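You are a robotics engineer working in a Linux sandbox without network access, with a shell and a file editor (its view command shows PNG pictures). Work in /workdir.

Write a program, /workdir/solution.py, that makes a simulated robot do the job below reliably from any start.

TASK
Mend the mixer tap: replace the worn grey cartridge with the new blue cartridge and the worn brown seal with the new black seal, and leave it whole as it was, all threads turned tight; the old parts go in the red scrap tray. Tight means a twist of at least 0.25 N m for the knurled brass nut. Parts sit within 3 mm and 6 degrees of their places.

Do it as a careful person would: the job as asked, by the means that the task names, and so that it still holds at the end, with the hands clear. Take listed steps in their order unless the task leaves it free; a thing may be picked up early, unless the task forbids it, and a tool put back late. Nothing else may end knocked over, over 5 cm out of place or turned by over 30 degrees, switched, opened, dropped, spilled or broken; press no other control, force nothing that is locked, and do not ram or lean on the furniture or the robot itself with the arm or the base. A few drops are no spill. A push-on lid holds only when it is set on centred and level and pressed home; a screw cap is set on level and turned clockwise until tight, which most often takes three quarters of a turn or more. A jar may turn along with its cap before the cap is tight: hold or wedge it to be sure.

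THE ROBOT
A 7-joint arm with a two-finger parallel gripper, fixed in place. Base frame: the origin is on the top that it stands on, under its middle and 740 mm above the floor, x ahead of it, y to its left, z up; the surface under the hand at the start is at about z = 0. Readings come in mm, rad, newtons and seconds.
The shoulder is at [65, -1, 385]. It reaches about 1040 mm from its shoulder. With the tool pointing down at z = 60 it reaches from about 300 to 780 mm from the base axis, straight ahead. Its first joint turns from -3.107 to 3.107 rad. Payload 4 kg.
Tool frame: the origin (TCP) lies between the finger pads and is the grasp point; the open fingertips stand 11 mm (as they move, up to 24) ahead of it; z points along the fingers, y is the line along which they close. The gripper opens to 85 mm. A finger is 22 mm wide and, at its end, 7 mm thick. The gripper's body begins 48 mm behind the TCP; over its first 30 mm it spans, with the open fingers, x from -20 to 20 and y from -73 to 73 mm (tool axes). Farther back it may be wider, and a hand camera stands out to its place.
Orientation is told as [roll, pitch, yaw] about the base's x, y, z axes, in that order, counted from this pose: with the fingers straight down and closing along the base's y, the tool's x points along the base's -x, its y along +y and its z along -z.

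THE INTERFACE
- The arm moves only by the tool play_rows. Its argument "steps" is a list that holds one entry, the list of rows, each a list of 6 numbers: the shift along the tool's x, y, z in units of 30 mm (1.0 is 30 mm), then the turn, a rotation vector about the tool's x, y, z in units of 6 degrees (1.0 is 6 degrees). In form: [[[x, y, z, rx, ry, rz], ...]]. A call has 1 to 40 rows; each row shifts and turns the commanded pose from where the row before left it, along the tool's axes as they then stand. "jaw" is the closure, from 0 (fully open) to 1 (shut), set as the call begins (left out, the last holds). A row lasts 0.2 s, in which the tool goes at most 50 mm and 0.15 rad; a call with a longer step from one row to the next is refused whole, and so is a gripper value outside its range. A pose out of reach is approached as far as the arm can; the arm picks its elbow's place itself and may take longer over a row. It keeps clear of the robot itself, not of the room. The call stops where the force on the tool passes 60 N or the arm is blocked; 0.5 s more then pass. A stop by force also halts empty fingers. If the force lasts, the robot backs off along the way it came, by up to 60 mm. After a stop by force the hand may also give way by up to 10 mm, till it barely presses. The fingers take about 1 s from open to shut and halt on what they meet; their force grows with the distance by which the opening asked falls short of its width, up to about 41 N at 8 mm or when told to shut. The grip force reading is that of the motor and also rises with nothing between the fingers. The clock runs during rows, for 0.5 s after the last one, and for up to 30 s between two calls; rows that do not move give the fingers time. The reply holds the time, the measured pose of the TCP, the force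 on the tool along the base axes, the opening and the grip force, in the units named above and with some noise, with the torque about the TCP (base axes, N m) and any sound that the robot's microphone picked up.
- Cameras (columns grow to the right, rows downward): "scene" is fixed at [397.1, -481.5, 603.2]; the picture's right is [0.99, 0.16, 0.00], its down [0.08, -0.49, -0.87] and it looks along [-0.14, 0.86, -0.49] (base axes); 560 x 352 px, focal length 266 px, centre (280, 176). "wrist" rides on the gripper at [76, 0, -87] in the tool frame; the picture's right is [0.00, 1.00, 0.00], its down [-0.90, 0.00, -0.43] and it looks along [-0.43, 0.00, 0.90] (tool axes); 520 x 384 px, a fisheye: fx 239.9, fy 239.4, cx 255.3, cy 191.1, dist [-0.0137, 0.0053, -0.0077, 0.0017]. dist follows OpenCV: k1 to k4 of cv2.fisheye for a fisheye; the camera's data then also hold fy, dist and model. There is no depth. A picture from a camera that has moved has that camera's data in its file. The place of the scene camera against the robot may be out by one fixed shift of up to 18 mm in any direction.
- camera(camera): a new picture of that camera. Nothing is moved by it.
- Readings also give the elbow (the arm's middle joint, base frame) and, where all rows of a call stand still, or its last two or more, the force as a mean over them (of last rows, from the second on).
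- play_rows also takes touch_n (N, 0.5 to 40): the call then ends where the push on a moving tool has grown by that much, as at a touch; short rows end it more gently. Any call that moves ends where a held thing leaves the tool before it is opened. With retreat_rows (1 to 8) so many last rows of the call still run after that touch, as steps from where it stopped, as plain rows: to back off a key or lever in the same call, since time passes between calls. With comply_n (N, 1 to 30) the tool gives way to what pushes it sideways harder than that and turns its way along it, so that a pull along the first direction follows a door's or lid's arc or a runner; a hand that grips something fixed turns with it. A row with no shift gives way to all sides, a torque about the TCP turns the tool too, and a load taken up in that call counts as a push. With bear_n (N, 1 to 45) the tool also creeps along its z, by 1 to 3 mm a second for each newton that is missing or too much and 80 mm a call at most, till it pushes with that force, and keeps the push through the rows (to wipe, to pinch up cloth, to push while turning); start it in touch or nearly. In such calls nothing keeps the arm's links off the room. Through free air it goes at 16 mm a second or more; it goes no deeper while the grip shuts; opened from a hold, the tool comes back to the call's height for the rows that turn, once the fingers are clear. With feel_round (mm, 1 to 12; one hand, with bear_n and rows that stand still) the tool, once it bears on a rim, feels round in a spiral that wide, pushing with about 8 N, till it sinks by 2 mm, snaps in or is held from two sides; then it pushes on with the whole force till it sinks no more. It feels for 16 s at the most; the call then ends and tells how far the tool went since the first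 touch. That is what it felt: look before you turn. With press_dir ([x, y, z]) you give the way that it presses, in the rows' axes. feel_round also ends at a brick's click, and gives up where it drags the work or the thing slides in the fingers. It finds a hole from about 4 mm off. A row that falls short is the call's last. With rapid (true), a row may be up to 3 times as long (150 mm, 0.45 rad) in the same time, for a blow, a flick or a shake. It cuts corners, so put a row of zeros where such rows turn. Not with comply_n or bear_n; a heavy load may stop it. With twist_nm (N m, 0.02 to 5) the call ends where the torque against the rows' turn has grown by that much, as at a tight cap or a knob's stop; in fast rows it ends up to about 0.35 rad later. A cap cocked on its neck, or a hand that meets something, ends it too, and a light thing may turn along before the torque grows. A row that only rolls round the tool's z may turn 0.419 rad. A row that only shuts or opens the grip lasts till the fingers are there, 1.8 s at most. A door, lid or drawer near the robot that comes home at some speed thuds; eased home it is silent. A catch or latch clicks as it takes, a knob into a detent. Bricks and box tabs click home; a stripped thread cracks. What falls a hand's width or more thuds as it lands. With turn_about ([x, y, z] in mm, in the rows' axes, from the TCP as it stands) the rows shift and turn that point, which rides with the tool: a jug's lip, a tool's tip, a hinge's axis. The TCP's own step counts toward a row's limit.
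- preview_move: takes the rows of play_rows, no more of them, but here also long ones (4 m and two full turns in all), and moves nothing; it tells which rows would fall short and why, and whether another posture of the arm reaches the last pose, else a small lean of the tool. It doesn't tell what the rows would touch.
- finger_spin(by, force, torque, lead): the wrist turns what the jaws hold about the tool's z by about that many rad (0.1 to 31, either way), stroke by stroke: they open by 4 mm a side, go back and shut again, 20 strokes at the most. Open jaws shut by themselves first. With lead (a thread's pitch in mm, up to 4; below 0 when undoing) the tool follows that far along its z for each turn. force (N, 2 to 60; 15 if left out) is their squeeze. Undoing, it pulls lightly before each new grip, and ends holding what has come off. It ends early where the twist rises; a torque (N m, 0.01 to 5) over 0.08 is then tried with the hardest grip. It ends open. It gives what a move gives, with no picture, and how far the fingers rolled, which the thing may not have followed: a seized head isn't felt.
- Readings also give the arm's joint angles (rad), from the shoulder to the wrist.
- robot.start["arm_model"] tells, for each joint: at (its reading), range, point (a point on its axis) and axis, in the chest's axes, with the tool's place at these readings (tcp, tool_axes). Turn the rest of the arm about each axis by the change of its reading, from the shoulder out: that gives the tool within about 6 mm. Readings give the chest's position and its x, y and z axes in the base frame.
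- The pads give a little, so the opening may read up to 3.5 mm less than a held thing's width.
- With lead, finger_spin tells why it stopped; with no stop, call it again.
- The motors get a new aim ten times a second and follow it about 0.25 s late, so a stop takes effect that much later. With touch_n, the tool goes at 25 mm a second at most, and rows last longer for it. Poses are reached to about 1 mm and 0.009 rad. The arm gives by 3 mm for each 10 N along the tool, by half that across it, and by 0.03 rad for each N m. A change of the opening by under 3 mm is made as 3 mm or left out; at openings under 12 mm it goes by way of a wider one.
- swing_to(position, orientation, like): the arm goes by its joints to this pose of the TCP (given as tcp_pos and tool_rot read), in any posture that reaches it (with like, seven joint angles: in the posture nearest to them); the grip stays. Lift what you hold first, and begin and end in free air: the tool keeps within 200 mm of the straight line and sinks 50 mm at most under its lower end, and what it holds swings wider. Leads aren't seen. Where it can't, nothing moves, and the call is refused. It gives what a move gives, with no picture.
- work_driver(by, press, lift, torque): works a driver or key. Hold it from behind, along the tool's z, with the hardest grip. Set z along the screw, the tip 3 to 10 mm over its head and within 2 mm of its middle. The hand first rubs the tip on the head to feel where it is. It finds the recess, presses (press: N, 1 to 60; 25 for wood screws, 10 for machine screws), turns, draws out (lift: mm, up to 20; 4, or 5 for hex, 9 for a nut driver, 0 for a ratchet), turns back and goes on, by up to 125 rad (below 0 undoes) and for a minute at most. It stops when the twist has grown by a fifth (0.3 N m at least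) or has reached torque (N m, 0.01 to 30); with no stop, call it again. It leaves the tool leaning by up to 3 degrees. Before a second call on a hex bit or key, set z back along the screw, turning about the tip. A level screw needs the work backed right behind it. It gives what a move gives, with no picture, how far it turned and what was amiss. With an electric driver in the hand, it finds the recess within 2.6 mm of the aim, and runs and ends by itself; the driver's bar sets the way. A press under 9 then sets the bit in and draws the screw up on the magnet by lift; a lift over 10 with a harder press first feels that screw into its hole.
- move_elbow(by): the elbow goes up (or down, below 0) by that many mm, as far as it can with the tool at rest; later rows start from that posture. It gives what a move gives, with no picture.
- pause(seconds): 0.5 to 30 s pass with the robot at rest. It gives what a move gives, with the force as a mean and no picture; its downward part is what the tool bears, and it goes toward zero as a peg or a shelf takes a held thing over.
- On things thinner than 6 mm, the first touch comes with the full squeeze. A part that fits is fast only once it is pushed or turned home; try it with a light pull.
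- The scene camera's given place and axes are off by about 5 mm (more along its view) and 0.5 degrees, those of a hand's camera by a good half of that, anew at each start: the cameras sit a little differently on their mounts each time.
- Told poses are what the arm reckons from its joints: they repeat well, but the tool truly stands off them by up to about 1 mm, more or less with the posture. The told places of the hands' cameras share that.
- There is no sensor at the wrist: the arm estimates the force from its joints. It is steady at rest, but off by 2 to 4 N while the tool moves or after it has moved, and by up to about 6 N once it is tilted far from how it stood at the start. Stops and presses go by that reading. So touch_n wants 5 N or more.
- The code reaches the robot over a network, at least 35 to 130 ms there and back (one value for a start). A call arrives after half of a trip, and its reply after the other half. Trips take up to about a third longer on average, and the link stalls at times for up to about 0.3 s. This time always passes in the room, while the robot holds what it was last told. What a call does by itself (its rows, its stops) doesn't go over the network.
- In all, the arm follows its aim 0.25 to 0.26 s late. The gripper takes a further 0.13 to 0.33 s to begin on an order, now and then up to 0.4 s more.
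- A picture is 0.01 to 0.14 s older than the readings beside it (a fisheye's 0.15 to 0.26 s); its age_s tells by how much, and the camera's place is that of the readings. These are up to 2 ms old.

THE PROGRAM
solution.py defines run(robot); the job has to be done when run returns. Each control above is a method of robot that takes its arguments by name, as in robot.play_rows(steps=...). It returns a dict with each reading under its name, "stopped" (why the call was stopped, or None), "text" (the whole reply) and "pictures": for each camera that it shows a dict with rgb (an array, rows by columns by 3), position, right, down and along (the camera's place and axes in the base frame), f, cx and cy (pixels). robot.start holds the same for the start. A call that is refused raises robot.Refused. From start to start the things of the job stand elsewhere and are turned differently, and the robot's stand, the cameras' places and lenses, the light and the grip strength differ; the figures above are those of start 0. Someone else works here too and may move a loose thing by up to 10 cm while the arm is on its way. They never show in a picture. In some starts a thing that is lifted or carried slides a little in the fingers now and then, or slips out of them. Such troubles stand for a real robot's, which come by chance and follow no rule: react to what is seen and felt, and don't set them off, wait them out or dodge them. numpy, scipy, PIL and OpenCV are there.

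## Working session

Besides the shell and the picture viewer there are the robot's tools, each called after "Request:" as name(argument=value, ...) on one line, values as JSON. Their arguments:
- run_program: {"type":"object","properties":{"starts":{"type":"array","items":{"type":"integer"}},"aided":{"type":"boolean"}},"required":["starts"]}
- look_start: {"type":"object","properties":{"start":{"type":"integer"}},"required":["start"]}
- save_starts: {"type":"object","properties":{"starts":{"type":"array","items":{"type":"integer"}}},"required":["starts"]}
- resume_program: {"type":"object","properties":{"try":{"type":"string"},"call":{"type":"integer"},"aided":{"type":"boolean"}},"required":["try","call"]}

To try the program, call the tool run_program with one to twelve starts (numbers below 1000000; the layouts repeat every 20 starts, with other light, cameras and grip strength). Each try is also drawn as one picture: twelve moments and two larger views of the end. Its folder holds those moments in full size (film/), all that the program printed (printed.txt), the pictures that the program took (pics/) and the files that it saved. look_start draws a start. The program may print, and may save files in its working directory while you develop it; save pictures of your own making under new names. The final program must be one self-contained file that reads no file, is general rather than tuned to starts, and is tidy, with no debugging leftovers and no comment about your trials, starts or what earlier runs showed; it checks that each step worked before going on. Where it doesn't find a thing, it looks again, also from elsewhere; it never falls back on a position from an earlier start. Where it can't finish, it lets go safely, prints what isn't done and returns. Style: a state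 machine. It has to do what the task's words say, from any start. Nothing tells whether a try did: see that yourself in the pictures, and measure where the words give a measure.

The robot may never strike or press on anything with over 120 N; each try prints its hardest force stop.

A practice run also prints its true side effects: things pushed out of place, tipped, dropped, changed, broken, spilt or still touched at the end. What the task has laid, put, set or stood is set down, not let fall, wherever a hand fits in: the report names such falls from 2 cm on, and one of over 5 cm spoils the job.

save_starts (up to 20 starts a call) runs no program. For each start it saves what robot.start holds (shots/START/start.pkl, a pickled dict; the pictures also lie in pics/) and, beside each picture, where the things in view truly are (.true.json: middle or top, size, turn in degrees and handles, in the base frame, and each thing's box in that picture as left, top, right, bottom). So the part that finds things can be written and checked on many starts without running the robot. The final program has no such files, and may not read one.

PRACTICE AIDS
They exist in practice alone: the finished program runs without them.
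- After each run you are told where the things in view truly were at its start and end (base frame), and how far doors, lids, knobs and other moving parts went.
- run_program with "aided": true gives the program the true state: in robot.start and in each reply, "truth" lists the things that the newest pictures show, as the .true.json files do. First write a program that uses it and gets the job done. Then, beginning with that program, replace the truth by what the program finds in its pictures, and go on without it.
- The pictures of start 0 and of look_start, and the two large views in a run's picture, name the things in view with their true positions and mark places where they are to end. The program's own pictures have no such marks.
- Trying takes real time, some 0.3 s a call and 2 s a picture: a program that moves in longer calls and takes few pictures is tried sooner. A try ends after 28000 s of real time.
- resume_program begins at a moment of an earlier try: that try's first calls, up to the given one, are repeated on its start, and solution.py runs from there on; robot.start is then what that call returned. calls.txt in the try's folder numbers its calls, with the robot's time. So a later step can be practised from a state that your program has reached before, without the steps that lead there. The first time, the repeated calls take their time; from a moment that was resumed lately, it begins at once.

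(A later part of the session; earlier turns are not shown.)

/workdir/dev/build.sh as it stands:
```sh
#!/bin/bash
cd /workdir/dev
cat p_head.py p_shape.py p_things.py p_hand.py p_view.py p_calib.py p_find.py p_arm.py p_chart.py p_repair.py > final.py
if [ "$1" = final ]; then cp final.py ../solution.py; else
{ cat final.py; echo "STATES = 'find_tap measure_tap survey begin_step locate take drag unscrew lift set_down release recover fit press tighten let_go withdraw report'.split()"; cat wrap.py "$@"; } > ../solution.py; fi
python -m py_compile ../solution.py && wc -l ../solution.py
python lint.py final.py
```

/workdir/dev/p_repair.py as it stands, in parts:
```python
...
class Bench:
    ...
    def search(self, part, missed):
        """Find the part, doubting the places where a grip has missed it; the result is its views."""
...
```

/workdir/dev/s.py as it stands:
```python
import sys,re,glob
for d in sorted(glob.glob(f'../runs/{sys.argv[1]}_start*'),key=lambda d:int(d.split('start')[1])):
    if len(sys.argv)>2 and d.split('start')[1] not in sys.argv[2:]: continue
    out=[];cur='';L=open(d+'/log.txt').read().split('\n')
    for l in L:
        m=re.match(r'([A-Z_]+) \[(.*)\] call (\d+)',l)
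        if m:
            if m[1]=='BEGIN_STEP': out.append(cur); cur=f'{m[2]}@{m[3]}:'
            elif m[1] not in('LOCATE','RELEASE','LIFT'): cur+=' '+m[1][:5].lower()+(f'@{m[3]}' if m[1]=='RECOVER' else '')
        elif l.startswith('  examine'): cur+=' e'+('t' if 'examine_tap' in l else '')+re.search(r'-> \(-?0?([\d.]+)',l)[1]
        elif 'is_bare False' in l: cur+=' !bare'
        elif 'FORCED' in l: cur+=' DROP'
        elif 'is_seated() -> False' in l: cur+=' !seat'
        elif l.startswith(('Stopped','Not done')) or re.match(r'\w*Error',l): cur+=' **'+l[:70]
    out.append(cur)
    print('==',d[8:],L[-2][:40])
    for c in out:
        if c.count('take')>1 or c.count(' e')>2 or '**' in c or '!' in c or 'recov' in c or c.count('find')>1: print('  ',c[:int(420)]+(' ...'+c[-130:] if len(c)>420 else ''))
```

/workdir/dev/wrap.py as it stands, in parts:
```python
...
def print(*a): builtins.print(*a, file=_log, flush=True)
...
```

Request:
run_program(starts=[420,421,422,423,424,425,426,427,428,429])

```text
start 420: the program ran to its end; ended at 758 s after 514 calls; force stops 0; side effects: none; picture: runs/072_start420/film.png
truly, at the start (base frame, mm): new blue cartridge middle [293.0, 247.0, 40.0], turned 29.0 degrees; new black seal middle [242.0, 219.0, 8.0], turned 29.0 degrees; chrome shroud middle [327.0, 449.0, 87.0], turned 41.0 degrees; mixer handle middle [348.0, 425.0, 119.0], turned 41.0 degrees; red scrap tray top [485.0, 557.0, 4.0], turned 41.0 degrees; basin mixer box middle [-214.0, 327.0, 30.0], turned 44.0 degrees; tap leaflet middle [233.0, 643.0, 133.0], turned 26.0 degrees
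truly, at the end (base frame, mm): chrome shroud middle [328.0, 448.0, 87.0], turned 40.0 degrees; mixer handle middle [348.0, 425.0, 119.0], turned 40.0 degrees; worn grey cartridge middle [506.0, 566.0, 40.0], turned 41.0 degrees; worn brown seal middle [460.0, 556.0, 8.0], turned 39.0 degrees; red scrap tray top [486.0, 558.0, 4.0], turned 41.0 degrees; red scrap tray middle [486.0, 558.0, 8.0], turned 41.0 degrees; tap leaflet middle [233.0, 643.0, 133.0], turned 26.0 degrees
left 0

start 421: the program ran to its end; ended at 723 s after 505 calls; force stops 0; side effects: none; picture: runs/072_start421/film.png
truly, at the start (base frame, mm): new blue cartridge middle [362.0, 241.0, 40.0], turned -6.0 degrees; new black seal middle [304.0, 247.0, 8.0], turned -6.0 degrees; chrome shroud middle [502.0, 285.0, 87.0], turned 2.0 degrees; mixer handle middle [503.0, 254.0, 119.0], turned 2.0 degrees; red scrap tray top [693.0, 271.0, 4.0], turned 2.0 degrees
truly, at the end (base frame, mm): chrome shroud middle [503.0, 285.0, 87.0], turned 2.0 degrees; mixer handle middle [503.0, 254.0, 119.0], turned 1.0 degrees; worn grey cartridge middle [715.0, 259.0, 40.0], turned 1.0 degrees; worn brown seal middle [674.0, 280.0, 8.0], turned -13.0 degrees; red scrap tray top [694.0, 271.0, 4.0], turned 2.0 degrees; red scrap tray middle [694.0, 271.0, 8.0], turned 2.0 degrees
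left 0

start 422: the program ran to its end; ended at 735 s after 504 calls; force stops 0; side effects: none; picture: runs/072_start422/film.png
truly, at the start (base frame, mm): new blue cartridge middle [382.0, -116.0, 40.0], turned -40.0 degrees; new black seal middle [337.0, -79.0, 8.0], turned -40.0 degrees; chrome shroud middle [571.0, -110.0, 87.0], turned -39.0 degrees; mixer handle middle [551.0, -135.0, 119.0], turned -39.0 degrees; red scrap tray top [706.0, -246.0, 4.0], turned -39.0 degrees
truly, at the end (base frame, mm): chrome shroud middle [571.0, -111.0, 87.0], turned -39.0 degrees; mixer handle middle [550.0, -134.0, 119.0], turned -40.0 degrees; worn grey cartridge middle [715.0, -268.0, 40.0], turned -38.0 degrees; worn brown seal middle [698.0, -223.0, 8.0], turned -38.0 degrees; red scrap tray top [707.0, -246.0, 4.0], turned -39.0 degrees; red scrap tray middle [707.0, -246.0, 8.0], turned -39.0 degrees; tap leaflet middle [661.0, 61.0, 133.0], turned -47.0 degrees
left 0

start 423: the program ran to its end; ended at 766 s after 512 calls; force stops 0; side effects: none; picture: runs/072_start423/film.png
truly, at the start (base frame, mm): new blue cartridge middle [314.0, 263.0, 40.0], turned -15.0 degrees; new black seal middle [258.0, 278.0, 8.0], turned -15.0 degrees; chrome shroud middle [487.0, 213.0, 87.0], turned -7.0 degrees; mixer handle middle [483.0, 181.0, 119.0], turned -7.0 degrees; red scrap tray top [673.0, 171.0, 4.0], turned -7.0 degrees; red scrap tray middle [673.0, 171.0, 8.0], turned -7.0 degrees
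truly, at the end (base frame, mm): chrome shroud middle [487.0, 213.0, 87.0], turned -7.0 degrees; mixer handle middle [483.0, 181.0, 119.0], turned -6.0 degrees; worn grey cartridge middle [692.0, 157.0, 40.0], turned -8.0 degrees; worn brown seal middle [654.0, 187.0, 8.0], turned -10.0 degrees; red scrap tray top [673.0, 171.0, 4.0], turned -7.0 degrees; red scrap tray middle [673.0, 171.0, 8.0], turned -7.0 degrees; tap leaflet middle [513.0, 449.0, 133.0], turned 0.0 degrees
left 0

start 424: the program ran to its end; ended at 821 s after 529 calls; force stops 0; side effects: none; picture: runs/072_start424/film.png
truly, at the start (base frame, mm): new blue cartridge middle [609.0, 398.0, 40.0], turned -137.0 degrees; new black seal middle [652.0, 437.0, 8.0], turned -137.0 degrees; chrome shroud middle [526.0, 194.0, 87.0], turned -131.0 degrees; mixer handle middle [503.0, 215.0, 119.0], turned -131.0 degrees; red scrap tray top [386.0, 65.0, 4.0], turned -131.0 degrees; red scrap tray middle [386.0, 65.0, 8.0], turned -131.0 degrees; tap leaflet middle [759.0, 108.0, 133.0], turned -142.0 degrees
truly, at the end (base frame, mm): chrome shroud middle [527.0, 194.0, 87.0], turned -132.0 degrees; mixer handle middle [503.0, 215.0, 118.0], turned -131.0 degrees; worn grey cartridge middle [367.0, 55.0, 40.0], turned -132.0 degrees; worn brown seal middle [412.0, 69.0, 8.0], turned -132.0 degrees; red scrap tray top [386.0, 65.0, 4.0], turned -131.0 degrees; red scrap tray middle [386.0, 65.0, 8.0], turned -131.0 degrees; tap leaflet middle [759.0, 108.0, 133.0], turned -142.0 degrees
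left 0

start 425: the program ran to its end; ended at 763 s after 518 calls; force stops 0; side effects: none; picture: runs/072_start425/film.png
truly, at the start (base frame, mm): new blue cartridge middle [386.0, 47.0, 40.0], turned -30.0 degrees; new black seal middle [336.0, 75.0, 8.0], turned -30.0 degrees; chrome shroud middle [506.0, 216.0, 87.0], turned 7.0 degrees; mixer handle middle [510.0, 185.0, 119.0], turned 7.0 degrees; red scrap tray top [697.0, 219.0, 4.0], turned 7.0 degrees; tap leaflet middle [543.0, 445.0, 133.0], turned 9.0 degrees; red scrap tray middle [697.0, 219.0, 8.0], turned 7.0 degrees; spares tray middle [360.0, 62.0, 8.0], turned -30.0 degrees
truly, at the end (base frame, mm): chrome shroud middle [505.0, 216.0, 87.0], turned 6.0 degrees; mixer handle middle [510.0, 185.0, 119.0], turned 8.0 degrees; worn grey cartridge middle [716.0, 233.0, 40.0], turned 7.0 degrees; worn brown seal middle [672.0, 230.0, 8.0], turned 9.0 degrees; red scrap tray top [698.0, 219.0, 4.0], turned 7.0 degrees; red scrap tray middle [698.0, 219.0, 8.0], turned 7.0 degrees; tap leaflet middle [543.0, 445.0, 133.0], turned 9.0 degrees
left 0

start 426: the program ran to its end; ended at 752 s after 526 calls; force stops 0; side effects: none; picture: runs/072_start426/film.png
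truly, at the start (base frame, mm): new blue cartridge middle [426.0, 22.0, 40.0], turned -30.0 degrees; new black seal middle [376.0, 51.0, 8.0], turned -30.0 degrees; chrome shroud middle [540.0, 164.0, 87.0], turned -4.0 degrees; mixer handle middle [538.0, 132.0, 119.0], turned -4.0 degrees; red scrap tray top [728.0, 131.0, 4.0], turned -4.0 degrees; spares tray middle [400.0, 37.0, 8.0], turned -30.0 degrees; red scrap tray middle [728.0, 131.0, 8.0], turned -4.0 degrees
truly, at the end (base frame, mm): chrome shroud middle [540.0, 163.0, 87.0], turned -4.0 degrees; mixer handle middle [537.0, 133.0, 119.0], turned -4.0 degrees; worn grey cartridge middle [749.0, 134.0, 40.0], turned -4.0 degrees; worn brown seal middle [706.0, 146.0, 8.0], turned -12.0 degrees; red scrap tray top [730.0, 131.0, 4.0], turned -4.0 degrees; red scrap tray middle [730.0, 131.0, 8.0], turned -4.0 degrees
left 0

start 427: the program ran to its end; ended at 755 s after 509 calls; force stops 0; side effects: none; picture: runs/072_start427/film.png
truly, at the start (base frame, mm): new blue cartridge middle [318.0, 236.0, 40.0], turned -13.0 degrees; new black seal middle [262.0, 249.0, 8.0], turned -13.0 degrees; chrome shroud middle [514.0, 246.0, 87.0], turned -4.0 degrees; mixer handle middle [512.0, 215.0, 119.0], turned -4.0 degrees; red scrap tray top [702.0, 214.0, 4.0], turned -4.0 degrees; spares tray middle [289.0, 243.0, 8.0], turned -13.0 degrees
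truly, at the end (base frame, mm): chrome shroud middle [514.0, 246.0, 87.0], turned -8.0 degrees; mixer handle middle [512.0, 215.0, 119.0], turned -4.0 degrees; worn grey cartridge middle [723.0, 206.0, 40.0], turned -13.0 degrees; worn brown seal middle [683.0, 230.0, 8.0], turned -8.0 degrees; red scrap tray top [703.0, 215.0, 4.0], turned -4.0 degrees; red scrap tray middle [703.0, 215.0, 8.0], turned -4.0 degrees
left 0

start 428: the program ran to its end; ended at 771 s after 521 calls; force stops 0; side effects: none; picture: runs/072_start428/film.png
truly, at the start (base frame, mm): new blue cartridge middle [302.0, 243.0, 40.0], turned 9.0 degrees; new black seal middle [245.0, 234.0, 8.0], turned 9.0 degrees; chrome shroud middle [352.0, 434.0, 87.0], turned 39.0 degrees; mixer handle middle [372.0, 410.0, 119.0], turned 39.0 degrees; red scrap tray top [512.0, 539.0, 4.0], turned 39.0 degrees; spares tray middle [272.0, 238.0, 8.0], turned 9.0 degrees; red scrap tray middle [512.0, 539.0, 8.0], turned 39.0 degrees
truly, at the end (base frame, mm): chrome shroud middle [352.0, 435.0, 87.0], turned 40.0 degrees; mixer handle middle [373.0, 411.0, 119.0], turned 41.0 degrees; worn grey cartridge middle [484.0, 506.0, 40.0], turned 39.0 degrees; worn brown seal middle [524.0, 539.0, 8.0], turned 39.0 degrees; red scrap tray top [513.0, 540.0, 4.0], turned 39.0 degrees; red scrap tray middle [513.0, 540.0, 8.0], turned 39.0 degrees
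left 0

start 429: the program ran to its end; ended at 775 s after 501 calls; force stops 0; side effects: none; picture: runs/072_start429/film.png
truly, at the start (base frame, mm): new blue cartridge middle [132.0, 354.0, 40.0], turned 9.0 degrees; new black seal middle [75.0, 345.0, 8.0], turned 9.0 degrees; chrome shroud middle [204.0, 538.0, 87.0], turned 42.0 degrees; mixer handle middle [226.0, 515.0, 119.0], turned 42.0 degrees; red scrap tray top [358.0, 651.0, 4.0], turned 42.0 degrees; spares tray middle [102.0, 349.0, 8.0], turned 9.0 degrees; tap leaflet middle [69.0, 727.0, 133.0], turned 56.0 degrees
truly, at the end (base frame, mm): chrome shroud middle [204.0, 538.0, 87.0], turned 42.0 degrees; mixer handle middle [225.0, 515.0, 119.0], turned 42.0 degrees; worn grey cartridge middle [341.0, 609.0, 40.0], turned 44.0 degrees; worn brown seal middle [334.0, 647.0, 8.0], turned 50.0 degrees; red scrap tray top [358.0, 652.0, 4.0], turned 42.0 degrees; red scrap tray middle [358.0, 652.0, 8.0], turned 42.0 degrees; tap leaflet middle [69.0, 727.0, 133.0], turned 56.0 degrees
left 0
```

```bash
cd /workdir/dev; python s.py 072 | cut -c1-200; cat > z6.py <<'E'
import glob,re,collections,sys,numpy as np
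for st in ('FIT','PRESS'):
  D=collections.defaultdict(list)
  for f in sorted(sum((glob.glob(f'../runs/{r}_*/log.txt') for r in sys.argv[1:]),[])):
    cur=None
    for l in open(f):
        m=re.match(r'([A-Z_]+) \[(.*?)\]',l)
        if m: cur=m.group(2) if m.group(1)==st else None; seq=[]
        if m and cur: D[cur].append(seq)
        if cur and ('touch_n' in l or 'bear_n' in l):
            z=float(re.search(r't [\d.]+ \[(.*?)\]',l).group(1).split()[2]); w=float(re.search(r' w ([\d.]+)',l).group(1))
            seq.append(('t' if 'touch_n' in l else 'f' if 'feel' in l else 'b')+f'{z:.1f}'+(f'/{w:.0f}' if st=='PRESS' and w>1 else ''))
  for k,v in D.items(): print(st,k,' | '.join(' '.join(s) for s in v))
E
python z6.py 072
```

```text
== 072_start420 The tap is mended.
   handle@38: take set_d !bare e.53
== 072_start421 The tap is mended.
== 072_start422 The tap is mended.
== 072_start423 The tap is mended.
== 072_start424 The tap is mended.
== 072_start425 The tap is mended.
== 072_start426 The tap is mended.
   new seal@263: e.62 take fit set_d e.62 take fit press
== 072_start427 The tap is mended.
== 072_start428 The tap is mended.
   worn seal@180: take set_d !bare e.41
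   worn cartridge@210: take set_d !bare e.31
== 072_start429 The tap is mended.
FIT new cartridge t111.3 | t111.8 | t111.3 | t111.1 | t112.0 | t111.1 | t111.7 | t111.4 | t111.4 | t111.6
FIT new seal t128.0 t127.5 f123.8 | t130.2 t129.4 f125.9 | t128.0 t127.0 f120.8 | t130.1 t130.0 f107.2 | t130.8 t130.8 f130.7 t130.7 f127.6 | t129.1 t129.1 f106.9 |  | t129.1 t129.1 f106.2 | t129.0 t128.5 f125.3 | t128.5 t128.3 f124.8 | t108.9 t108.7 f106.6
FIT pressure ring t115.8 | t115.2 | t115.4 | t115.5 | t115.5 | t115.0 | t115.1 | t114.1 | t115.1 | t115.0
FIT nut t105.0 | t104.7 | t104.2 | t104.8 | t104.0 | t105.0 | t104.6 | t104.5 | t105.1 | t104.7
FIT shroud t96.6 | t96.9 | t97.1 | t97.2 | t96.9 | t128.1 t99.2 t99.1 f94.0 | t96.7 | t96.1 | t96.8 | t96.2
FIT handle t132.6 | t132.8 | t132.4 | t132.6 | t133.0 | t132.1 | t132.9 | t132.6 | t139.9 t138.9 f133.2 | t132.5
PRESS new cartridge t149.0 | t148.5 | t148.9 | t149.0 | t148.7 | t148.7 | t148.7 | t149.1 | t149.2 | t148.8
PRESS new seal t132.2/26 t131.7/26 b114.3/28 | t133.5/26 t133.3/26 b114.3/28 | t128.5/26 t128.1/26 b114.3/28 | t114.8/26 b114.4/27 | t133.9/26 t133.4/26 b114.3/28 | t114.7/26 b114.1/28 | t114.7/26 b114.1/27 | t133.8/26 t133.6/26 b114.3/28 | t133.3/26 t133.2/26 b114.7/28 | t114.7/26 b114.3/27
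PRESS pressure ring t121.6/28 | t121.5/28 | t121.8/28 | t121.8/28 | t121.3/28 | t121.1/28 | t121.3/28 | t121.7/28 | t122.1/28 | t121.5/28
PRESS nut t124.5/30 | t124.6/30 | t124.4/30 | t124.7/30 | t124.2/30 | t124.3/30 | t124.3/30 | t124.6/30 | t124.6/30 | t124.3/30
PRESS shroud t129.1/30 | t129.3/30 | t129.1/30 | t129.3/30 | t129.0/30 | t129.1/30 | t129.0/30 | t129.2/30 | t129.6/30 | t129.3/30
PRESS handle t155.7 | t155.7 | t155.8 | t155.8 | t155.7 | t155.8 | t155.6 | t155.9 | t156.2 | t155.9
```

```bash
cd /workdir/dev; mkdir -p bak72 && cp p_*.py bak72/; ./build.sh final; cat p_head.py p_chart.py; grep -nE "open\(|pickle|truth|np\.save|np\.load|imwrite|imread|start [0-9]|print\(" ../solution.py
```

```text
1948 ../solution.py
unused globals set()
unused attrs set()
long lines []
"""Mend the mixer tap: change its cartridge and seal and put it together again.

The program is a state machine (class Repair). All lengths are in mm and all angles in rad. A pose
is a 4 x 4 matrix in the base frame. A part's own frame has its origin in the middle of its foot
and z along its axis; the tap's frame lies on the table, with the spout towards -y.
"""
import copy
import math
from contextlib import suppress
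from dataclasses import dataclass, replace
from functools import cache, cached_property
from itertools import islice, product
from operator import itemgetter

import cv2
import numpy as np
from scipy.ndimage import maximum_filter1d
from scipy.optimize import least_squares
from scipy.spatial.transform import Rotation

X, Y, Z = np.eye(3)
first = itemgetter(0)


# ---------------------------------------------------------------- geometry

def wrap(angle):
    return (angle + math.pi) % math.tau - math.pi


def unit(vectors):
    return vectors / np.maximum(np.linalg.norm(vectors, axis=-1, keepdims=True), 1e-9)


def heading(vector):
    return math.atan2(vector[1], vector[0])


def level(angle):
    """The level unit vector with that heading."""
    return np.array([math.cos(angle), math.sin(angle), 0.0])


def turn(vector):
    return Rotation.from_rotvec(vector).as_matrix()


def angle_between(a, b):
    return math.atan2(np.linalg.norm(np.cross(a, b)), a @ b)


def turn_onto(a, b):
    """The rotation vector of the shortest turn from direction a to direction b."""
    return unit(np.cross(a, b)) * angle_between(a, b)


def apart(a, b):
    """The level distance between two points."""
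    return math.hypot(a[0] - b[0], a[1] - b[1])


def offset(a, b):
    """The distance between the origins of two poses."""
    return np.linalg.norm(a[:3, 3] - b[:3, 3])


def frame(position=(0, 0, 0), rotation=np.eye(3)):
    pose = np.eye(4)
    pose[:3, :3], pose[:3, 3] = rotation, position
    return pose


def shifted(pose, shift):
    return frame(pose[:3, 3] + shift, pose[:3, :3])


def apply(pose, points):
    return np.asarray(points, float) @ pose[:3, :3].T + pose[:3, 3]


def relative(base, pose):
    """The pose in the frame of base."""
    return np.linalg.solve(base, pose)


def turned(pose, rotation, pivot):
    return frame(pivot + rotation @ (pose[:3, 3] - pivot), rotation @ pose[:3, :3])


def tilt_of(pose):
    return angle_between(pose[:3, 2], Z)


def grid(*axes):
    return np.stack(np.meshgrid(*axes, indexing="ij"), -1).reshape(-1, len(axes)).astype(float)


def spread(low, high, step):
    """Evenly spaced values from low to high, both included."""
    return np.linspace(low, high, max(1, math.ceil((high - low) / step)) + 1)


def even_steps(total, step):
    return np.diff(spread(0, abs(total), step)) * np.sign(total)


def clouds(pose, boxes):
    """For each of the boxes (two corners, in the pose's frame), points all through it."""
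    return [apply(pose, grid(*(spread(a, b, 10) for a, b in zip(*box)))) for box in boxes]



# ---------------------------------------------------------------- room to move

class Chart:
    """The heights of what stands on the table round the tap, as seen from above."""

    CELL, HALF = 2.0, 400

    def __init__(self, centre):
        self.corner = centre[:2] - self.CELL * self.HALF
        self.heights = np.zeros((2 * self.HALF, 2 * self.HALF), np.float32)

    def _cells(self, points):
        cells = np.clip(np.round((points[..., :2] - self.corner) / self.CELL), 0, 2 * self.HALF - 1)
        return cells[..., 0].astype(int), cells[..., 1].astype(int)

    def _disc(self, radius):
        return cv2.getStructuringElement(cv2.MORPH_ELLIPSE, (2 * round(radius / self.CELL) + 1,) * 2)

    def at(self, points):
        return self.heights[self._cells(points)]

    def clearance(self, points):
        return (points[:, 2] - self.at(points)).min()

    def including(self, things, margin=0.0):
        """A chart with these things on it too, and with all on it grown sideways by margin."""
        heights = np.zeros_like(self.heights)
        for thing in things:
            points = apply(thing.pose, thing.shape.skin)
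            np.maximum.at(heights, self._cells(points), points[:, 2])
        chart = copy.copy(self)
        heights = np.maximum(self.heights, cv2.morphologyEx(heights, cv2.MORPH_CLOSE, np.ones((3, 3))))
        chart.heights = cv2.dilate(heights, self._disc(margin))
        return chart

    def mark_clutter(self, views, known, behind):
        """Mark where no view shows the bare table or a known thing.

        Such a patch is taken to rise from its rim, and also in the direction behind, like a stand.
        """
        steps = np.arange(2 * self.HALF) * self.CELL
        points = grid(steps, steps, [0]) + [*self.corner, 0]
        free = self.including(known, 8).heights > 0
        for view in views:
            free |= sample(view.mask("green"), view.project(points)).reshape(free.shape) > 0.5
        clutter = cv2.morphologyEx((~free).astype(np.uint8), cv2.MORPH_OPEN, self._disc(10))
        depth = cv2.distanceTransform(clutter, cv2.DIST_L2, 5) * self.CELL
        offsets = (points - points.mean(0)).reshape(*free.shape, 3)
        front = (offsets @ behind)[(clutter > 0) & (np.linalg.norm(offsets, axis=2) < 330)].min(initial=330)
        depth = np.maximum(depth, offsets @ behind - max(front, 60))
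        self.heights = (clutter * np.minimum(15 + 2 * depth, 275)).astype(np.float32)


BITE = 9.0              # how far the fingertips reach past the middle of a grip
PLAY = 14.0             # by how much the fingers open beyond a part's width, where there is room
SQUARE = 0.06           # the greatest slant of a part in the fingers at which it is fitted


@dataclass
class Grip:
    tool: np.ndarray
    point: np.ndarray   # in the part's frame
    width: float
    up: np.ndarray      # the direction in the part's frame that is to point up when it is set down
    play: float = PLAY

    @property
    def opening(self):
        return min(self.width + self.play, WIDE_OPEN)


def next_up(part, tool):
    """The part's direction that is to point up next, on the way to standing upright."""
    rotation = part.pose[:3, :3]
    if part.flat:
        return Z if rotation[:, 2] @ (tool[:3, 0] * 0.2 - tool[:3, 2]) > 0 else -Z
    if tilt_of(part.pose) < 2.2:
        return Z
    side = unit(rotation.T @ tool[:3, 0] * [1, 1, 0])
    return unit(np.array([np.sign(side[0]), 0.14, 0.1])) if part.levered else side


def all_grips(part, yaw, to_stand):
    """The grips with their costs, whether the hand has room or not.

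    yaw is the one preferred. If the part is to stand upright afterwards, the hand leans so that as
    much as possible of the turn is already made; grips that can only shift the part cost more.
    """
    rotation, axis = part.pose[:3, :3], part.pose[:3, 2]
    pitches = (0, .05, -.05, .11, -.11, .18, -.18, .3, -.3, .45, -.45)
    for swing, (cost, point, way, width) in product(np.arange(-12, 12) * math.pi / 12, part.holds()):
        across = attitude(yaw + swing)[:, 1]
        closing = unit(across - (across @ axis) * axis if way is None
                       else rotation @ way * (across @ rotation @ way))
        if closing @ across < 0.9 or abs(wrap(heading(closing) - heading(across))) > 0.14:
            continue
        for pitch in pitches:
            ahead = turn(pitch * closing) @ unit(closing[2] * closing - Z)
            tool = frame(apply(part.pose, point) + (BITE - fingertips(width)) * ahead,
                         np.column_stack([np.cross(closing, ahead), closing, ahead]))
            for extra, up in [(20, rotation[2]), (0, next_up(part, tool))][:1 + to_stand]:
                slant = angle_between(-ahead, rotation @ up)
                if slant < 0.5 or tool[:3, 0] @ rotation @ up > 0.3 or (part.levered and way is Z):
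                    extra += 8 * slant + (slant > SQUARE) + 0.5 * abs(swing)
                    yield cost + extra, Grip(tool, point, width, up)


def fouls(part, tool, hand):
    """Whether the hand would meet the part before it shuts; a lever is given a wide berth."""
    berth = 4.5 * part.levered * X
    return part.shape.contains(apply(relative(part.pose, tool), [hand - berth, hand + berth]), 0).any()


def grips(part, yaw, to_stand, chart):
    """The grips for which the hand has room, the most convenient first."""
    makeshifts = ((0, PLAY, 7, 0), (0.9, PLAY / 2, 7, 0), (4, PLAY / 2, 3, 0),
                  (6, PLAY / 2, 3, 6), (6, PLAY / 2, 3, -6))
    options = [(cost + extra, grip, *rest) for cost, grip in all_grips(part, yaw, to_stand)
               if in_reach(grip.tool) for extra, *rest in makeshifts]
    for _, grip, play, least_bite, aside in sorted(options, key=first):
        grip = replace(grip, tool=grip.tool @ frame(aside * X), play=play + 8 * part.soft)
        hand = np.vstack([hand_points(grip.width + 3), hand_points(grip.opening + play / 5)])
        lift = max(0.0, 0.7 - chart.clearance(apply(grip.tool, hand)))
        grip.tool = shifted(grip.tool, lift * grip.tool[:3, 2] / grip.tool[2, 2])
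        if (BITE - lift >= least_bite / (2.5 if part.flat else 1)
                and chart.clearance(apply(grip.tool, hand)) > 0 and not fouls(part, grip.tool, hand)):
            yield grip


def set_downs(part, held, grip, spots, floor, chart):
    """The tool's poses that put the held part down on one of the spots, the most convenient first.

    Where grip.up cannot be brought quite upright, the part tips the rest of the way by itself. A part
    that is laid on its side has to point a way from which the hand can stand it up.
    """
    body, yaw = apply(held, part.shape.hull), yaw_and_lean(grip.tool)[0]
    hand = np.vstack([hand_points(grip.width), hand_points(min(grip.width + PLAY + 6, WIDE_OPEN))])
    options = []
    for swing in np.arange(-6, 6) * math.pi / 6:
        lean = turn_onto(attitude(yaw + swing) @ held[:3, :3] @ grip.up, Z)
        needed = np.linalg.norm(lean)
        for angle in {min(needed, most) for most in (1.2, 1.05, 0.9)}:
            rotation = attitude(yaw + swing, unit(lean) * angle)
            lowest = (body @ rotation[2]).min()
            gap = max(0.0, lowest + 0.7 - (hand @ rotation[2]).min())
            if needed - angle < part.leeway(grip.up) and gap < 14:
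                shift = [*-(rotation @ apply(held, part.middle))[:2], floor + gap - lowest]
                extra = 20 * abs(swing) + 400 * (needed - angle) + 10 * gap
                options += [(cost + extra, rotation, spot + shift) for cost, spot in spots]
    for _, rotation, position in sorted(options, key=first):
        tool = frame(position, rotation)
        next_tool = frame(position, attitude(heading(-rotation @ held[:3, 2])))
        if (math.hypot(*wrist_of(tool)[:2]) > REACH[0] and in_reach(tool)
                and (abs(grip.up[2]) > 0.7 or abs(twist_of(next_tool)) < 2.2)
                and chart.clearance(apply(tool, body)) > -0.5 < chart.clearance(apply(tool, hand))):
            yield tool


def drags(part, yaw, chart):
    """The poses with the shut fingertips on the part, each with the shift that best frees the part."""
    body, hand = apply(part.pose, part.shape.hull), hand_points(4)
    crowded = chart.including([], 20)
    tops = body[body[:, 2] > chart.including([part], 8).at(body) - 2]
    tops = sorted(tops, key=lambda top: apart(top, part.place))[::1 + len(tops) // 20]

    def hindrance(shift):
        blocked = sum((chart.at(body + share * shift) > body[:, 2] + 1).mean() for share in (.2, .5, 1))
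        return 5 * blocked + (crowded.at(body + shift) > 8).mean()

    shifts = sorted((35 * level(angle) for angle in np.arange(16) * math.pi / 8), key=hindrance)
    for top, swing, pitch in product(tops, np.arange(12) * math.pi / 6, (0, 0.3, -0.3)):
        tool = frame(top, attitude(yaw + swing) @ turn(pitch * Y))
        tool = tool @ frame(11 * np.sign(pitch) * X - fingertips(0) * Z)
        for shift in shifts[:3]:
            poses = [shifted(tool, share * shift) for share in (0, 0.5, 1)]
            if all(in_reach(pose) and chart.clearance(apply(pose, hand)) > 0 for pose in poses):
                yield tool, shift
1495:                print(f"Stopped: {reason}.")
1635:            print(f"The {part.name} is {self.goal}.")
1829:        print(f"The {self.part.name} has slipped out of the fingers.")
1944:        print(f"Not done: {'; '.join(left)}." if left else "The tap is mended.")
```

```bash
cd /workdir/dev; cat p_shape.py p_view.py p_calib.py p_find.py
```

```text
# ---------------------------------------------------------------- shapes

class Shape:
    """A solid made of tubes about z (bore radius, radius, bottom, top) and of boxes (two corners).

    rims lists the circles (radius, height) that show as edges, where the tubes' own do not fit.
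    The sides of a shiny shape mirror the table and so do not show its colour.
    """

    def __init__(self, tubes=(), boxes=(), rims=None, shiny=False, step=2.5):
        self.tubes, self.shiny, self.step, self.screens = tubes, shiny, step, ()
        self.boxes = [np.array(box, float) for box in boxes]
        if rims is None:
            rims = sorted({(r, z) for tube in tubes for r in tube[:2] if r for z in tube[2:]})
        edges, faces = [], []
        for radius, z in rims:
            out = self._round(radius, step)
            edges.append(np.hstack([radius * out + z * Z, np.cross(Z, out)]))
        for bore, radius, bottom, top in tubes:
            for r in spread(bore + 1.2, radius - 1.2, 2 * step):
                out = self._round(r, 2 * step)
                faces += [np.hstack([r * out + z * Z, 0 * out + side * Z])
                          for z, side in ((bottom, -1), (top, 1))]
            out = self._round(radius, 2 * step)
            faces += [np.hstack([radius * out + z * Z, out])
                      for z in spread(bottom + 1.5, top - 1.5, 2 * step)]
        for low, high in self.boxes:
            for k, way in enumerate(np.eye(3)):
                inner = [spread(a + 1, b - 1, step * 2) for a, b in zip(low, high)]
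                for end, side in ((low[k], -1), (high[k], 1)):
                    points = grid(*inner[:k], [end], *inner[k + 1:])
                    faces.append(np.hstack([points, 0 * points + side * way]))
                ends = list(zip(low, high))
                points = grid(*ends[:k], spread(low[k] + 1, high[k] - 1, step), *ends[k + 1:])
                edges.append(np.hstack([points, 0 * points + way]))
        self.edges, self.faces = np.vstack(edges), np.vstack(faces)
        self.hull = np.vstack([self.edges[:, :3], self.faces[:, :3]])
        self.height = self.hull[:, 2].max()

    @staticmethod
    def _round(radius, step):
        angles = spread(0, math.tau, step / radius)[:-1]
        return np.stack([np.cos(angles), np.sin(angles), 0 * angles], 1)

    @cached_property
    def skin(self):
        """Points all over it, close together."""
        return Shape(self.tubes, self.boxes, step=0.8).hull

    def contains(self, points, depth=0.25):
        r, z = np.hypot(points[..., 0], points[..., 1]), points[..., 2]
        inside = np.zeros(r.shape, bool)
        for bore, radius, bottom, top in self.tubes:
            inside |= (r >= bore + depth * (bore > 0)) & (r < radius - depth) & (z > bottom) & (z < top)
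        for low, high in self.boxes:
            inside |= ((points > low + depth) & (points < high - depth)).all(-1)
        return inside

    def screened(self, other, height):
        """The same shape, partly hidden by another one whose foot is at that height."""
        twin = copy.copy(self)
        twin.screens += ((other, height * Z),)
        return twin

    def in_sight(self, points, eye):
        """Whether the eye sees the points; each ray is probed where it passes just under a face."""
        rays, probes = unit(eye - points) + 1e-9, []
        run = (rays[:, :2] ** 2).sum(1)
        nearest = -(points * rays)[:, :2].sum(1) / run
        miss = (points[:, :2] ** 2).sum(1) - run * nearest ** 2
        for _, radius, bottom, top in self.tubes:
            half = np.sqrt(np.maximum((radius - 0.5) ** 2 - miss, 0) / run)
            probes += [nearest - half, nearest + half]
            probes += [(z - points[:, 2]) / rays[:, 2] for z in (bottom + 0.3, top - 0.3)]
        for low, high in self.boxes:
            probes += [*((low + 0.5 - points) / rays).T, *((high - 0.5 - points) / rays).T]
        seen = ~self.contains(points + np.maximum(probes, 0.8)[..., None] * rays).any(0)
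        for screen, foot in self.screens:
            seen &= screen.in_sight(points - foot, eye - foot)
        return seen

    def outline(self, eye):
        """The edge points, with their tangents, that are seen from eye (in the shape's frame)."""
        edges, distance = [self.edges], math.hypot(eye[0], eye[1])
        for _, radius, bottom, top in self.tubes:
            if distance > 2 * radius and top - bottom > 5:
                for side in (-1, 1):
                    foot = radius * level(heading(eye) + side * math.acos(radius / distance))
                    edges.append([[*foot[:2], z, *Z] for z in spread(bottom + 1, top - 1, self.step)])
        edges = np.vstack(edges)
        sight = unit(eye - edges[:, :3])
        across = np.abs((sight * edges[:, 3:]).sum(1)) < 0.85
        return edges[across & self.in_sight(edges[:, :3], eye)]

    def surface(self, eye, up):
        """The points of the faces that show the shape's colour to the eye."""
        points, normals = self.faces[:, :3], self.faces[:, 3:]
        facing = (unit(eye - points) * normals).sum(1) > 0.3
        points = points[facing & ((normals @ up > 0.6) | (not self.shiny))]
        return points[self.in_sight(points, eye)]


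# ---------------------------------------------------------------- pictures

# log(red / green) and log(blue / green) under a light that makes the tap's plate white
HUES = {"green": (-0.26, -0.14), "grey": (0.0, -0.03), "red": (0.72, -0.07), "brown": (0.33, -0.2),
        "brass": (0.15, -0.9), "blue": (-0.3, 0.4)}


def sample(image, pixels):
    """The image's values at the given places (column, row); zero outside it."""
    shape, count = pixels.shape[:-1], pixels[..., 0].size
    places = np.zeros(((count // 1024 + 1) * 1024, 2), np.float32)
    places[:count] = pixels.reshape(-1, 2)
    values = cv2.remap(image, places.reshape(-1, 1024, 2), None, cv2.INTER_LINEAR)
    return values.reshape(len(places), *image.shape[2:])[:count].reshape(shape + image.shape[2:])


def blur(image, sigma):
    return cv2.GaussianBlur(image, (0, 0), sigma)


def white_of(picture):
    """The colour that white has in this camera's pictures, judged by the green table."""
    rgb = picture["rgb"].reshape(-1, 3) + 1.0
    green = (rgb[:, 1] > 1.12 * rgb[:, 0]) & (rgb[:, 1] > rgb[:, 2]) & (rgb[:, 1] > 50)
    if green.mean() < 0.02:
        return np.percentile(rgb, 90, axis=0)
    return np.median(rgb[green], 0) / np.exp(np.insert(HUES["green"], 1, 0) - 0.3)


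class View:
    """A picture and the place of its camera, corrected by the error of the camera's mount."""

    def __init__(self, picture, mount=np.zeros(6), white=np.ones(3)):
        self.rgb = (picture["rgb"] / white).astype(np.float32)
        self.glare = picture["rgb"][..., :2].min(2) > 235
        self.told_eye = np.array(picture["position"], float)
        self.told_axes = np.array([picture["right"], picture["down"], picture["along"]], float)
        self.focus = np.array([picture["f"], picture.get("fy") or picture["f"]])
        self.centre = np.array([picture["cx"], picture["cy"]]) - 0.5
        self.fisheye = picture["dist"] if picture.get("model") == "fisheye" else None
        self.open = np.ones(self.rgb.shape[:2], np.float32)
        if self.fisheye is not None:
            lens = np.zeros(self.open.shape, np.uint8)
            lit = cv2.findNonZero((blur(picture["rgb"].max(2), 2) > 20).astype(np.uint8))
            cv2.fillConvexPoly(lens, cv2.convexHull(lit), 1)
            self.open *= cv2.erode(lens, np.ones((11, 11)))
        self.remount(mount)

    def remount(self, mount):
        self.eye = self.told_eye + mount[:3] @ self.told_axes
        self.axes = turn(mount[3:]) @ self.told_axes

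    def _stretch(self, angle):
        return 1 + sum(k * angle ** (2 * n + 2) for n, k in enumerate(self.fisheye))

    def project(self, points):
        d = (points - self.eye) @ self.axes.T
        if self.fisheye is None:
            return d[..., :2] / np.maximum(d[..., 2:], 1.0) * self.focus + self.centre
        r = np.maximum(np.hypot(d[..., 0], d[..., 1]), 1e-9)
        angle = np.minimum(np.arctan2(r, d[..., 2]), 1.5)
        return d[..., :2] * (angle * self._stretch(angle) / r)[..., None] * self.focus + self.centre

    def on_level(self, pixels, z):
        """Where the rays of these pixels meet the level z."""
        flat = (np.asarray(pixels, float) - self.centre) / self.focus
        r = angle = np.linalg.norm(flat, axis=-1, keepdims=True)
        if self.fisheye is None:
            angle = np.arctan(r)
        else:
            for _ in range(5):
                angle = r / self._stretch(angle)
        rays = np.concatenate([unit(flat) * np.sin(angle), np.cos(angle)], -1) @ self.axes
        return self.eye + rays * (z - self.eye[2]) / np.minimum(rays[..., 2:], -1e-3)

    def without(self, clouds_of_points):
        """The view without those parts of the picture that the clouds take up."""
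        view = copy.copy(self)
        view.open = self.open.copy()
        for derived in ("edges", "soft_edges", "colours"):
            vars(view).pop(derived, None)
        for points in clouds_of_points:
            hull = cv2.convexHull(np.round(self.project(points)).astype(np.int32))
            cv2.fillConvexPoly(view.open, hull, 0)
            cv2.polylines(view.open, [hull], True, 0, 3)
        return view

    @cached_property
    def edges(self):
        """Per pixel (cos 2a, sin 2a) of the edge's normal, about 1 long on any clear edge."""
        smooth = blur(np.sqrt(self.rgb + 0.02), 0.8)
        dx, dy = (cv2.Scharr(smooth, -1, k, 1 - k, scale=1 / 32) for k in (1, 0))
        xx, yy, xy = (dx * dx).mean(2), (dy * dy).mean(2), (dx * dy).mean(2)
        grain = np.median((xx + yy)[self.open > 0])
        scale = self.open / (cv2.dilate(xx + yy, np.ones((3, 3))) + 8 * grain + 4e-5)
        return np.dstack([(xx - yy) * scale, 2 * xy * scale])

    @cached_property
    def soft_edges(self):
        return blur(self.edges, 1.3)

    @cached_property
    def colours(self):
        """Per pixel, the index of the nearest colour in HUES; -1 where nothing is seen."""
        light = np.log(blur(self.rgb, 0.7) + 0.02)
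        hue = light[..., None, ::2] - light[..., None, 1:2]
        index = ((hue - list(HUES.values())) ** 2).sum(-1).argmin(-1)
        value = light.max(-1)
        dark = (value < -1.2) | (value < cv2.morphologyEx(value, cv2.MORPH_CLOSE, np.ones((9, 9))) - 0.55)
        index[dark & (index <= list(HUES).index("grey"))] = len(HUES)
        return np.where(self.open > 0, index, -1)

    def mask(self, *names):
        mask = np.isin(self.colours, [[*HUES, "black"].index(name) for name in names])
        return (mask | self.glare if "brass" in names else mask) * self.open

    def trace(self, pose, outline):
        """The pixels of an outline and its normals in the picture."""
        points = apply(pose, outline[:, :3])
        pixels = self.project(points)
        along = unit(self.project(points + outline[:, 3:] @ pose[:3, :3].T * 0.3) - pixels)
        return pixels, along[:, ::-1] * [1, -1]

    @staticmethod
    def agreement(edges, pixels, normals):
        """How well the picture's edges at these pixels agree with the normals."""
        nx, ny = normals[..., 0], normals[..., 1]
        values = sample(edges, pixels)
        return values[..., 0] * (nx * nx - ny * ny) + values[..., 1] * 2 * nx * ny

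    def nearest_edges(self, pixels, normals, reach):
        """For each pixel the best edge along its normal, and the weight that it deserves."""
        steps = np.arange(-reach - 0.75, reach + 0.76, 0.25)
        profile = self.agreement(self.edges, pixels[:, None] + steps[:, None] * normals[:, None],
                                 normals[:, None])
        best = 3 + (profile * np.exp(-0.5 * (steps / reach) ** 2))[:, 3:-3].argmax(1)
        around = np.take_along_axis(profile, best[:, None] + np.arange(-3, 4), 1)
        weights = np.maximum(around - 0.5 * around[:, 3:4], 1e-6)
        offsets = steps[best] + weights @ np.arange(-3, 4) * 0.25 / weights.sum(1)
        return pixels + offsets[:, None] * normals, np.clip(around[:, 3] - 0.2, 0, 1)


def eye_in(pose, view):
    return pose[:3, :3].T @ (view.eye - pose[:3, 3])


def fit_outline(shape, views, pose_of, leeway, reaches=(3, 1.5, 1)):
    """The parameters for which the shape at pose_of(parameters) lies on the pictures' edges.

    They start at zero; leeway tells how far each of them may be expected to be off.
    """
    values = np.zeros(len(leeway))
    for reach in reaches:
        pose, found = pose_of(values * leeway), []
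        for view in views:
            outline = shape.outline(eye_in(pose, view))
            pixels, normals = view.trace(pose, outline)
            found.append((view, outline[:, :3], normals, *view.nearest_edges(pixels, normals, reach)))

        def misses(values):
            pose = pose_of(values * leeway)
            return np.concatenate([((view.project(apply(pose, points)) - edges) * normals).sum(1)
                                   * weights * 2 / reach
                                   for view, points, normals, edges, weights in found] + [values])

        values = least_squares(misses, values, loss="soft_l1", f_scale=0.7, max_nfev=8).x
    return values * leeway


def edge_scores(shape, views, pose):
    """The agreement of all the seen edge points of the shape with the pictures."""
    scores = []
    for view in views:
        pixels, normals = view.trace(pose, shape.outline(eye_in(pose, view)))
        scores.append(view.agreement(view.edges, pixels, normals)[sample(view.open, pixels) > 0.5])
    return np.concatenate(scores)



def find_dots(view, points, reach):
    """The pixels of the handle's red and blue dots near the given points, and how clear they are."""
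    pixels, strengths = [], []
    window = grid(*[np.arange(-reach, reach + 1)] * 2)
    for point, channel in zip(points, (0, 2)):
        places = np.round(view.project(point)) + window
        rgb = sample(view.rgb, places).reshape(2 * reach + 1, -1, 3)
        excess = blur(rgb[..., channel] - np.delete(rgb, channel, -1).mean(-1), 0.7)
        peak = np.unravel_index(blur(excess, 1.5).argmax(), excess.shape)
        top = max(excess[peak], 1e-3)
        labels = cv2.connectedComponents((excess > 0.4 * top).astype(np.uint8))[1]
        weights = ((labels == labels[peak]) * np.clip(excess / top - 0.4, 1e-6, 0.4)).ravel()
        pixels.append(weights @ places / weights.sum())
        strengths.append(top)
    return np.array(pixels), min(strengths)


def calibrate(views, tap, dots):
    """The error of the camera's mount and the tap's pose, from views of it from several sides.

    The plate's upper edges and the dots (in the tap's frame) serve as the target. The third result is
    the median miss of the dots in pixels.
    """
    rim = tap.shape.edges[np.abs(tap.shape.edges[:, 2] - PLATE[2]) < 0.1]
    rim = rim[(np.abs(rim[:, :2]) > PLATE[:2] - 0.1).any(1) & (np.abs(rim[:, :2]) < PLATE[:2] - 8).any(1)]
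    leeway = np.array([3, 3, 6, 0.006, 0.006, 0.006, 10, 10, 0.1] + [2] * 6)

    def unpack(values):
        values = values * leeway
        for view in views:
            view.remount(values[:6])
        pose = frame(tap.pose[:3, 3] + [*values[6:8], 0], turn(values[8] * Z) @ tap.pose[:3, :3])
        return pose, apply(pose, dots + values[9:].reshape(2, 3))

    values = np.zeros(len(leeway))
    for reach, loss in ((7, "soft_l1"), (4, "soft_l1"), (2, "cauchy"), (1.5, "cauchy")):
        (pose, points), found = unpack(values), []
        seen_dots = [find_dots(view, points, round(3 * reach) + 4)[0] for view in views]
        for view in views:
            pixels, normals = view.trace(pose, rim)
            edges, weights = view.nearest_edges(pixels, normals, reach)
            outwards = normals * np.sign(((pixels - view.project(pose[:3, 3])) * normals).sum(1))[:, None]
            weights *= sample(view.mask("green"), edges + 4 * outwards)
            weights *= sample(view.mask("grey"), edges - 3 * outwards)
            found.append((edges, normals, weights))

        def misses(values):
            pose, points = unpack(values)
            parts = [values]
            for view, seen, (edges, normals, weights) in zip(views, seen_dots, found):
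                pixels = view.project(apply(pose, rim[:, :3]))
                parts.append(((pixels - edges) * normals).sum(1) * weights / 0.2)
                parts.append((view.project(points) - seen).ravel() / 0.12)
            return np.concatenate(parts)

        values = least_squares(misses, values, loss=loss, max_nfev=25).x
    pose, points = unpack(values)
    miss = np.median([np.abs(view.project(points) - seen) for view, seen in zip(views, seen_dots)])
    return values[:6] * leeway[:6], pose, miss

# ---------------------------------------------------------------- finding things

SLIDING = (2, 2, 0, 0, 0, 0.1)      # the leeway of a thing that lies on a known top


def correlate(image, pixels, weights, reach):
    """The weighted mean of the image at the pixels, for all their shifts of up to reach."""
    pixels = np.round(pixels).astype(int)
    low, size = pixels.min(0), np.ptp(pixels, axis=0) + 1
    template = np.zeros((size[1], size[0], weights.shape[1]), np.float32)
    np.add.at(template, tuple((pixels - low).T[::-1]), weights / len(pixels))
    window = cv2.warpAffine(image, np.float32([[1, 0, reach - low[0]], [0, 1, reach - low[1]]]),
                            tuple(map(int, size + 2 * reach)), flags=cv2.INTER_NEAREST)
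    return cv2.matchTemplate(window, template, cv2.TM_CCORR)


def slide_to_match(thing, view, colour, pose, reach):
    """The best score of the thing within reach of the pose, in a level shift, and that pose."""
    eye, middle = eye_in(pose, view), apply(pose, thing.middle)
    pixels, normals = view.trace(pose, thing.shape.outline(eye))
    faces = view.project(apply(pose, thing.shape.surface(eye, pose[2, :3])))
    if not len(faces):
        return 0.0, pose
    reach = math.ceil(reach * view.focus[0] / np.linalg.norm(eye))
    nx, ny = normals.T
    score = correlate(view.soft_edges, pixels, np.stack([nx * nx - ny * ny, 2 * nx * ny], 1), reach)
    score *= correlate(colour, faces, np.ones((len(faces), 1)), reach)
    shift = np.array(np.unravel_index(score.argmax(), score.shape)[::-1]) - reach
    return score.max(), shifted(pose, view.on_level(view.project(middle) + shift, middle[2]) - middle)


def refine(thing, views, pose, leeway, reaches=(3, 1.5, 1)):
    """Fit the pose to the edges; leeway is that of its shifts and turns along the base's axes."""
    middle = apply(pose, thing.middle)

    def pose_of(values):
        return shifted(turned(pose, turn(values[3:]), middle), values[:3])

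    return pose_of(fit_outline(thing.shape, views, pose_of, np.array(leeway, float), reaches))


def likeness(thing, views, pose):
    """How well the thing at that pose explains the pictures, by its edges and its colour."""
    edges = edge_scores(thing.shape, views, pose)
    coloured, seen = 0.0, 3.0
    for view in views:
        pixels = view.project(apply(pose, thing.shape.surface(eye_in(pose, view), pose[2, :3])))
        coloured += sample(view.mask(*thing.colours), pixels).sum()
        seen += sample(view.open, pixels).sum()
    share = coloured / seen if "grey" in thing.colours else min(1.0, 1.35 * coloured / seen)
    score = edges.sum() / (len(edges) + 20) * share
    if thing.name == "handle" and pose[2, 2] > 0.7:
        clearest = max(find_dots(view, apply(pose, DOTS), 4)[1] for view in views)
        score *= 1.3 if clearest > 0.1 else 0.5
    return score


def candidates(thing, view, spots, reach, ups=(Z,)):
    """The poses that match best near the spots, as (score, pose), the best first."""
    colour, rests = view.mask(*thing.colours), list(thing.rests(ups))
    found = [slide_to_match(thing, view, colour, shifted(rest, spot), reach)
             for spot in spots for rest in rests]
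    return sorted(found, key=lambda item: -item[0])


def distinct(thing, found, count, distance, angle=math.pi):
    """The first so many of the candidates that differ from all before them in place or tilt."""
    kept = []
    for score, pose in found:
        if len(kept) < count and all(
                apart(apply(pose, thing.middle), apply(other, thing.middle)) > distance
                or angle_between(pose[:3, 2], other[:3, 2]) > angle for _, other in kept):
            kept.append((score, pose))
    return kept


def likely_spots(thing, view, chart=None):
    """The places where the picture has a patch of the thing's size and colour, and the chart none."""
    cell, steps = 5, np.arange(-140, 141)
    points = view.eye * [1, 1, 0] + grid(steps * cell, steps * cell, [thing.middle[2] / 2])
    colour = sample(view.mask(*thing.colours), view.project(points))
    colour = (colour * (chart.at(points) == 0 if chart else 1)).reshape(len(steps), -1)
    patch = blur(colour, 0.6 * thing.radius / cell) - blur(colour, 1.2 * thing.radius / cell)
    peaks = (patch == cv2.dilate(patch, np.ones((7, 7)))) & (patch > 0.02)
    return points[peaks.ravel()][np.argsort(-patch[peaks])] * [1, 1, 0]


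def certainty(part, views, pose):
    """The likeness, but low unless every view that could show the part does so, and enough could."""
    scores = [max(likeness(part, [view], pose), 0.02) for view in views]
    shares = [sample(view.open, view.project(apply(pose, part.shape.hull))).mean() for view in views]
    missing = max(1.0 - sum(shares), 0.0)
    return math.exp(np.average(np.log([*scores, 0.02]), weights=[*shares, missing]))


def identify(part, views, spots, reach, ups, floor_at=None):
    """The certainty and pose of the part near the spots, from two or more views."""
    best = (0.0, None)
    for view in views:
        for _, pose in distinct(part, candidates(part, view, spots, reach, ups), 6, 6, 0.6):
            pose = refine(part, views, pose, [4, 4, 4, 0.15, 0.15, 0.15], (6, 3, 2, 1))
            if floor_at:
                floor = floor_at(part, apply(pose, part.middle))
                best = max(best, at_rest(part, views, pose, floor), key=first)
            else:
                best = max(best, (certainty(part, views, pose), pose), key=first)
    return best


def at_rest(part, views, pose, floor):
    """The certainty and pose of the part as it lies: squarely on a top of that height, or else so."""
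    if part.flat and pose[2, 2] < 0:
        pose = turned(pose, turn(math.pi * pose[:3, 0]), apply(pose, part.middle))
    up, hull = pose[2, :3], part.shape.hull
    rest = min([Z, -Z, unit(up * [1, 1, 0])], key=lambda way: angle_between(way, up))
    square = turned(pose, turn(turn_onto(pose[:3, :3] @ rest, Z)), apply(pose, part.middle))
    square = shifted(square, (floor - apply(square, hull)[:, 2].min()) * Z)
    square = refine(part, views, square, SLIDING)
    lowest = apply(pose, hull)[:, 2].min()
    doubt = np.interp(lowest, [-5, -1, floor + 4, floor + 20], [0.5, 0.87, 0.87, 0.6])
    return max((certainty(part, views, square), square),
               (certainty(part, views, pose) * doubt, pose), key=first)


def fit_in_hand(part, view, tool, held, opening):
    """The part's shift along the tool's x and y and its turn about its axis, against held."""
    waist = apply(held, part.waist * Z)
    squashed = np.diag([1, min(1, (opening + 1) / part.width), 1])

    def pose_of(values):
        pose = turned(held, squashed @ turn(values[2] * held[:3, 2]), waist)
        return tool @ shifted(pose, [*values[:2], 0])

    leeway = np.array([3, 1, 0.1 * (part.symmetry > 0)])
    values = fit_outline(part.shape, [view], pose_of, leeway, (7, 4, 2, 1.2))
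    return values, likeness(part, [view], pose_of(values))
```

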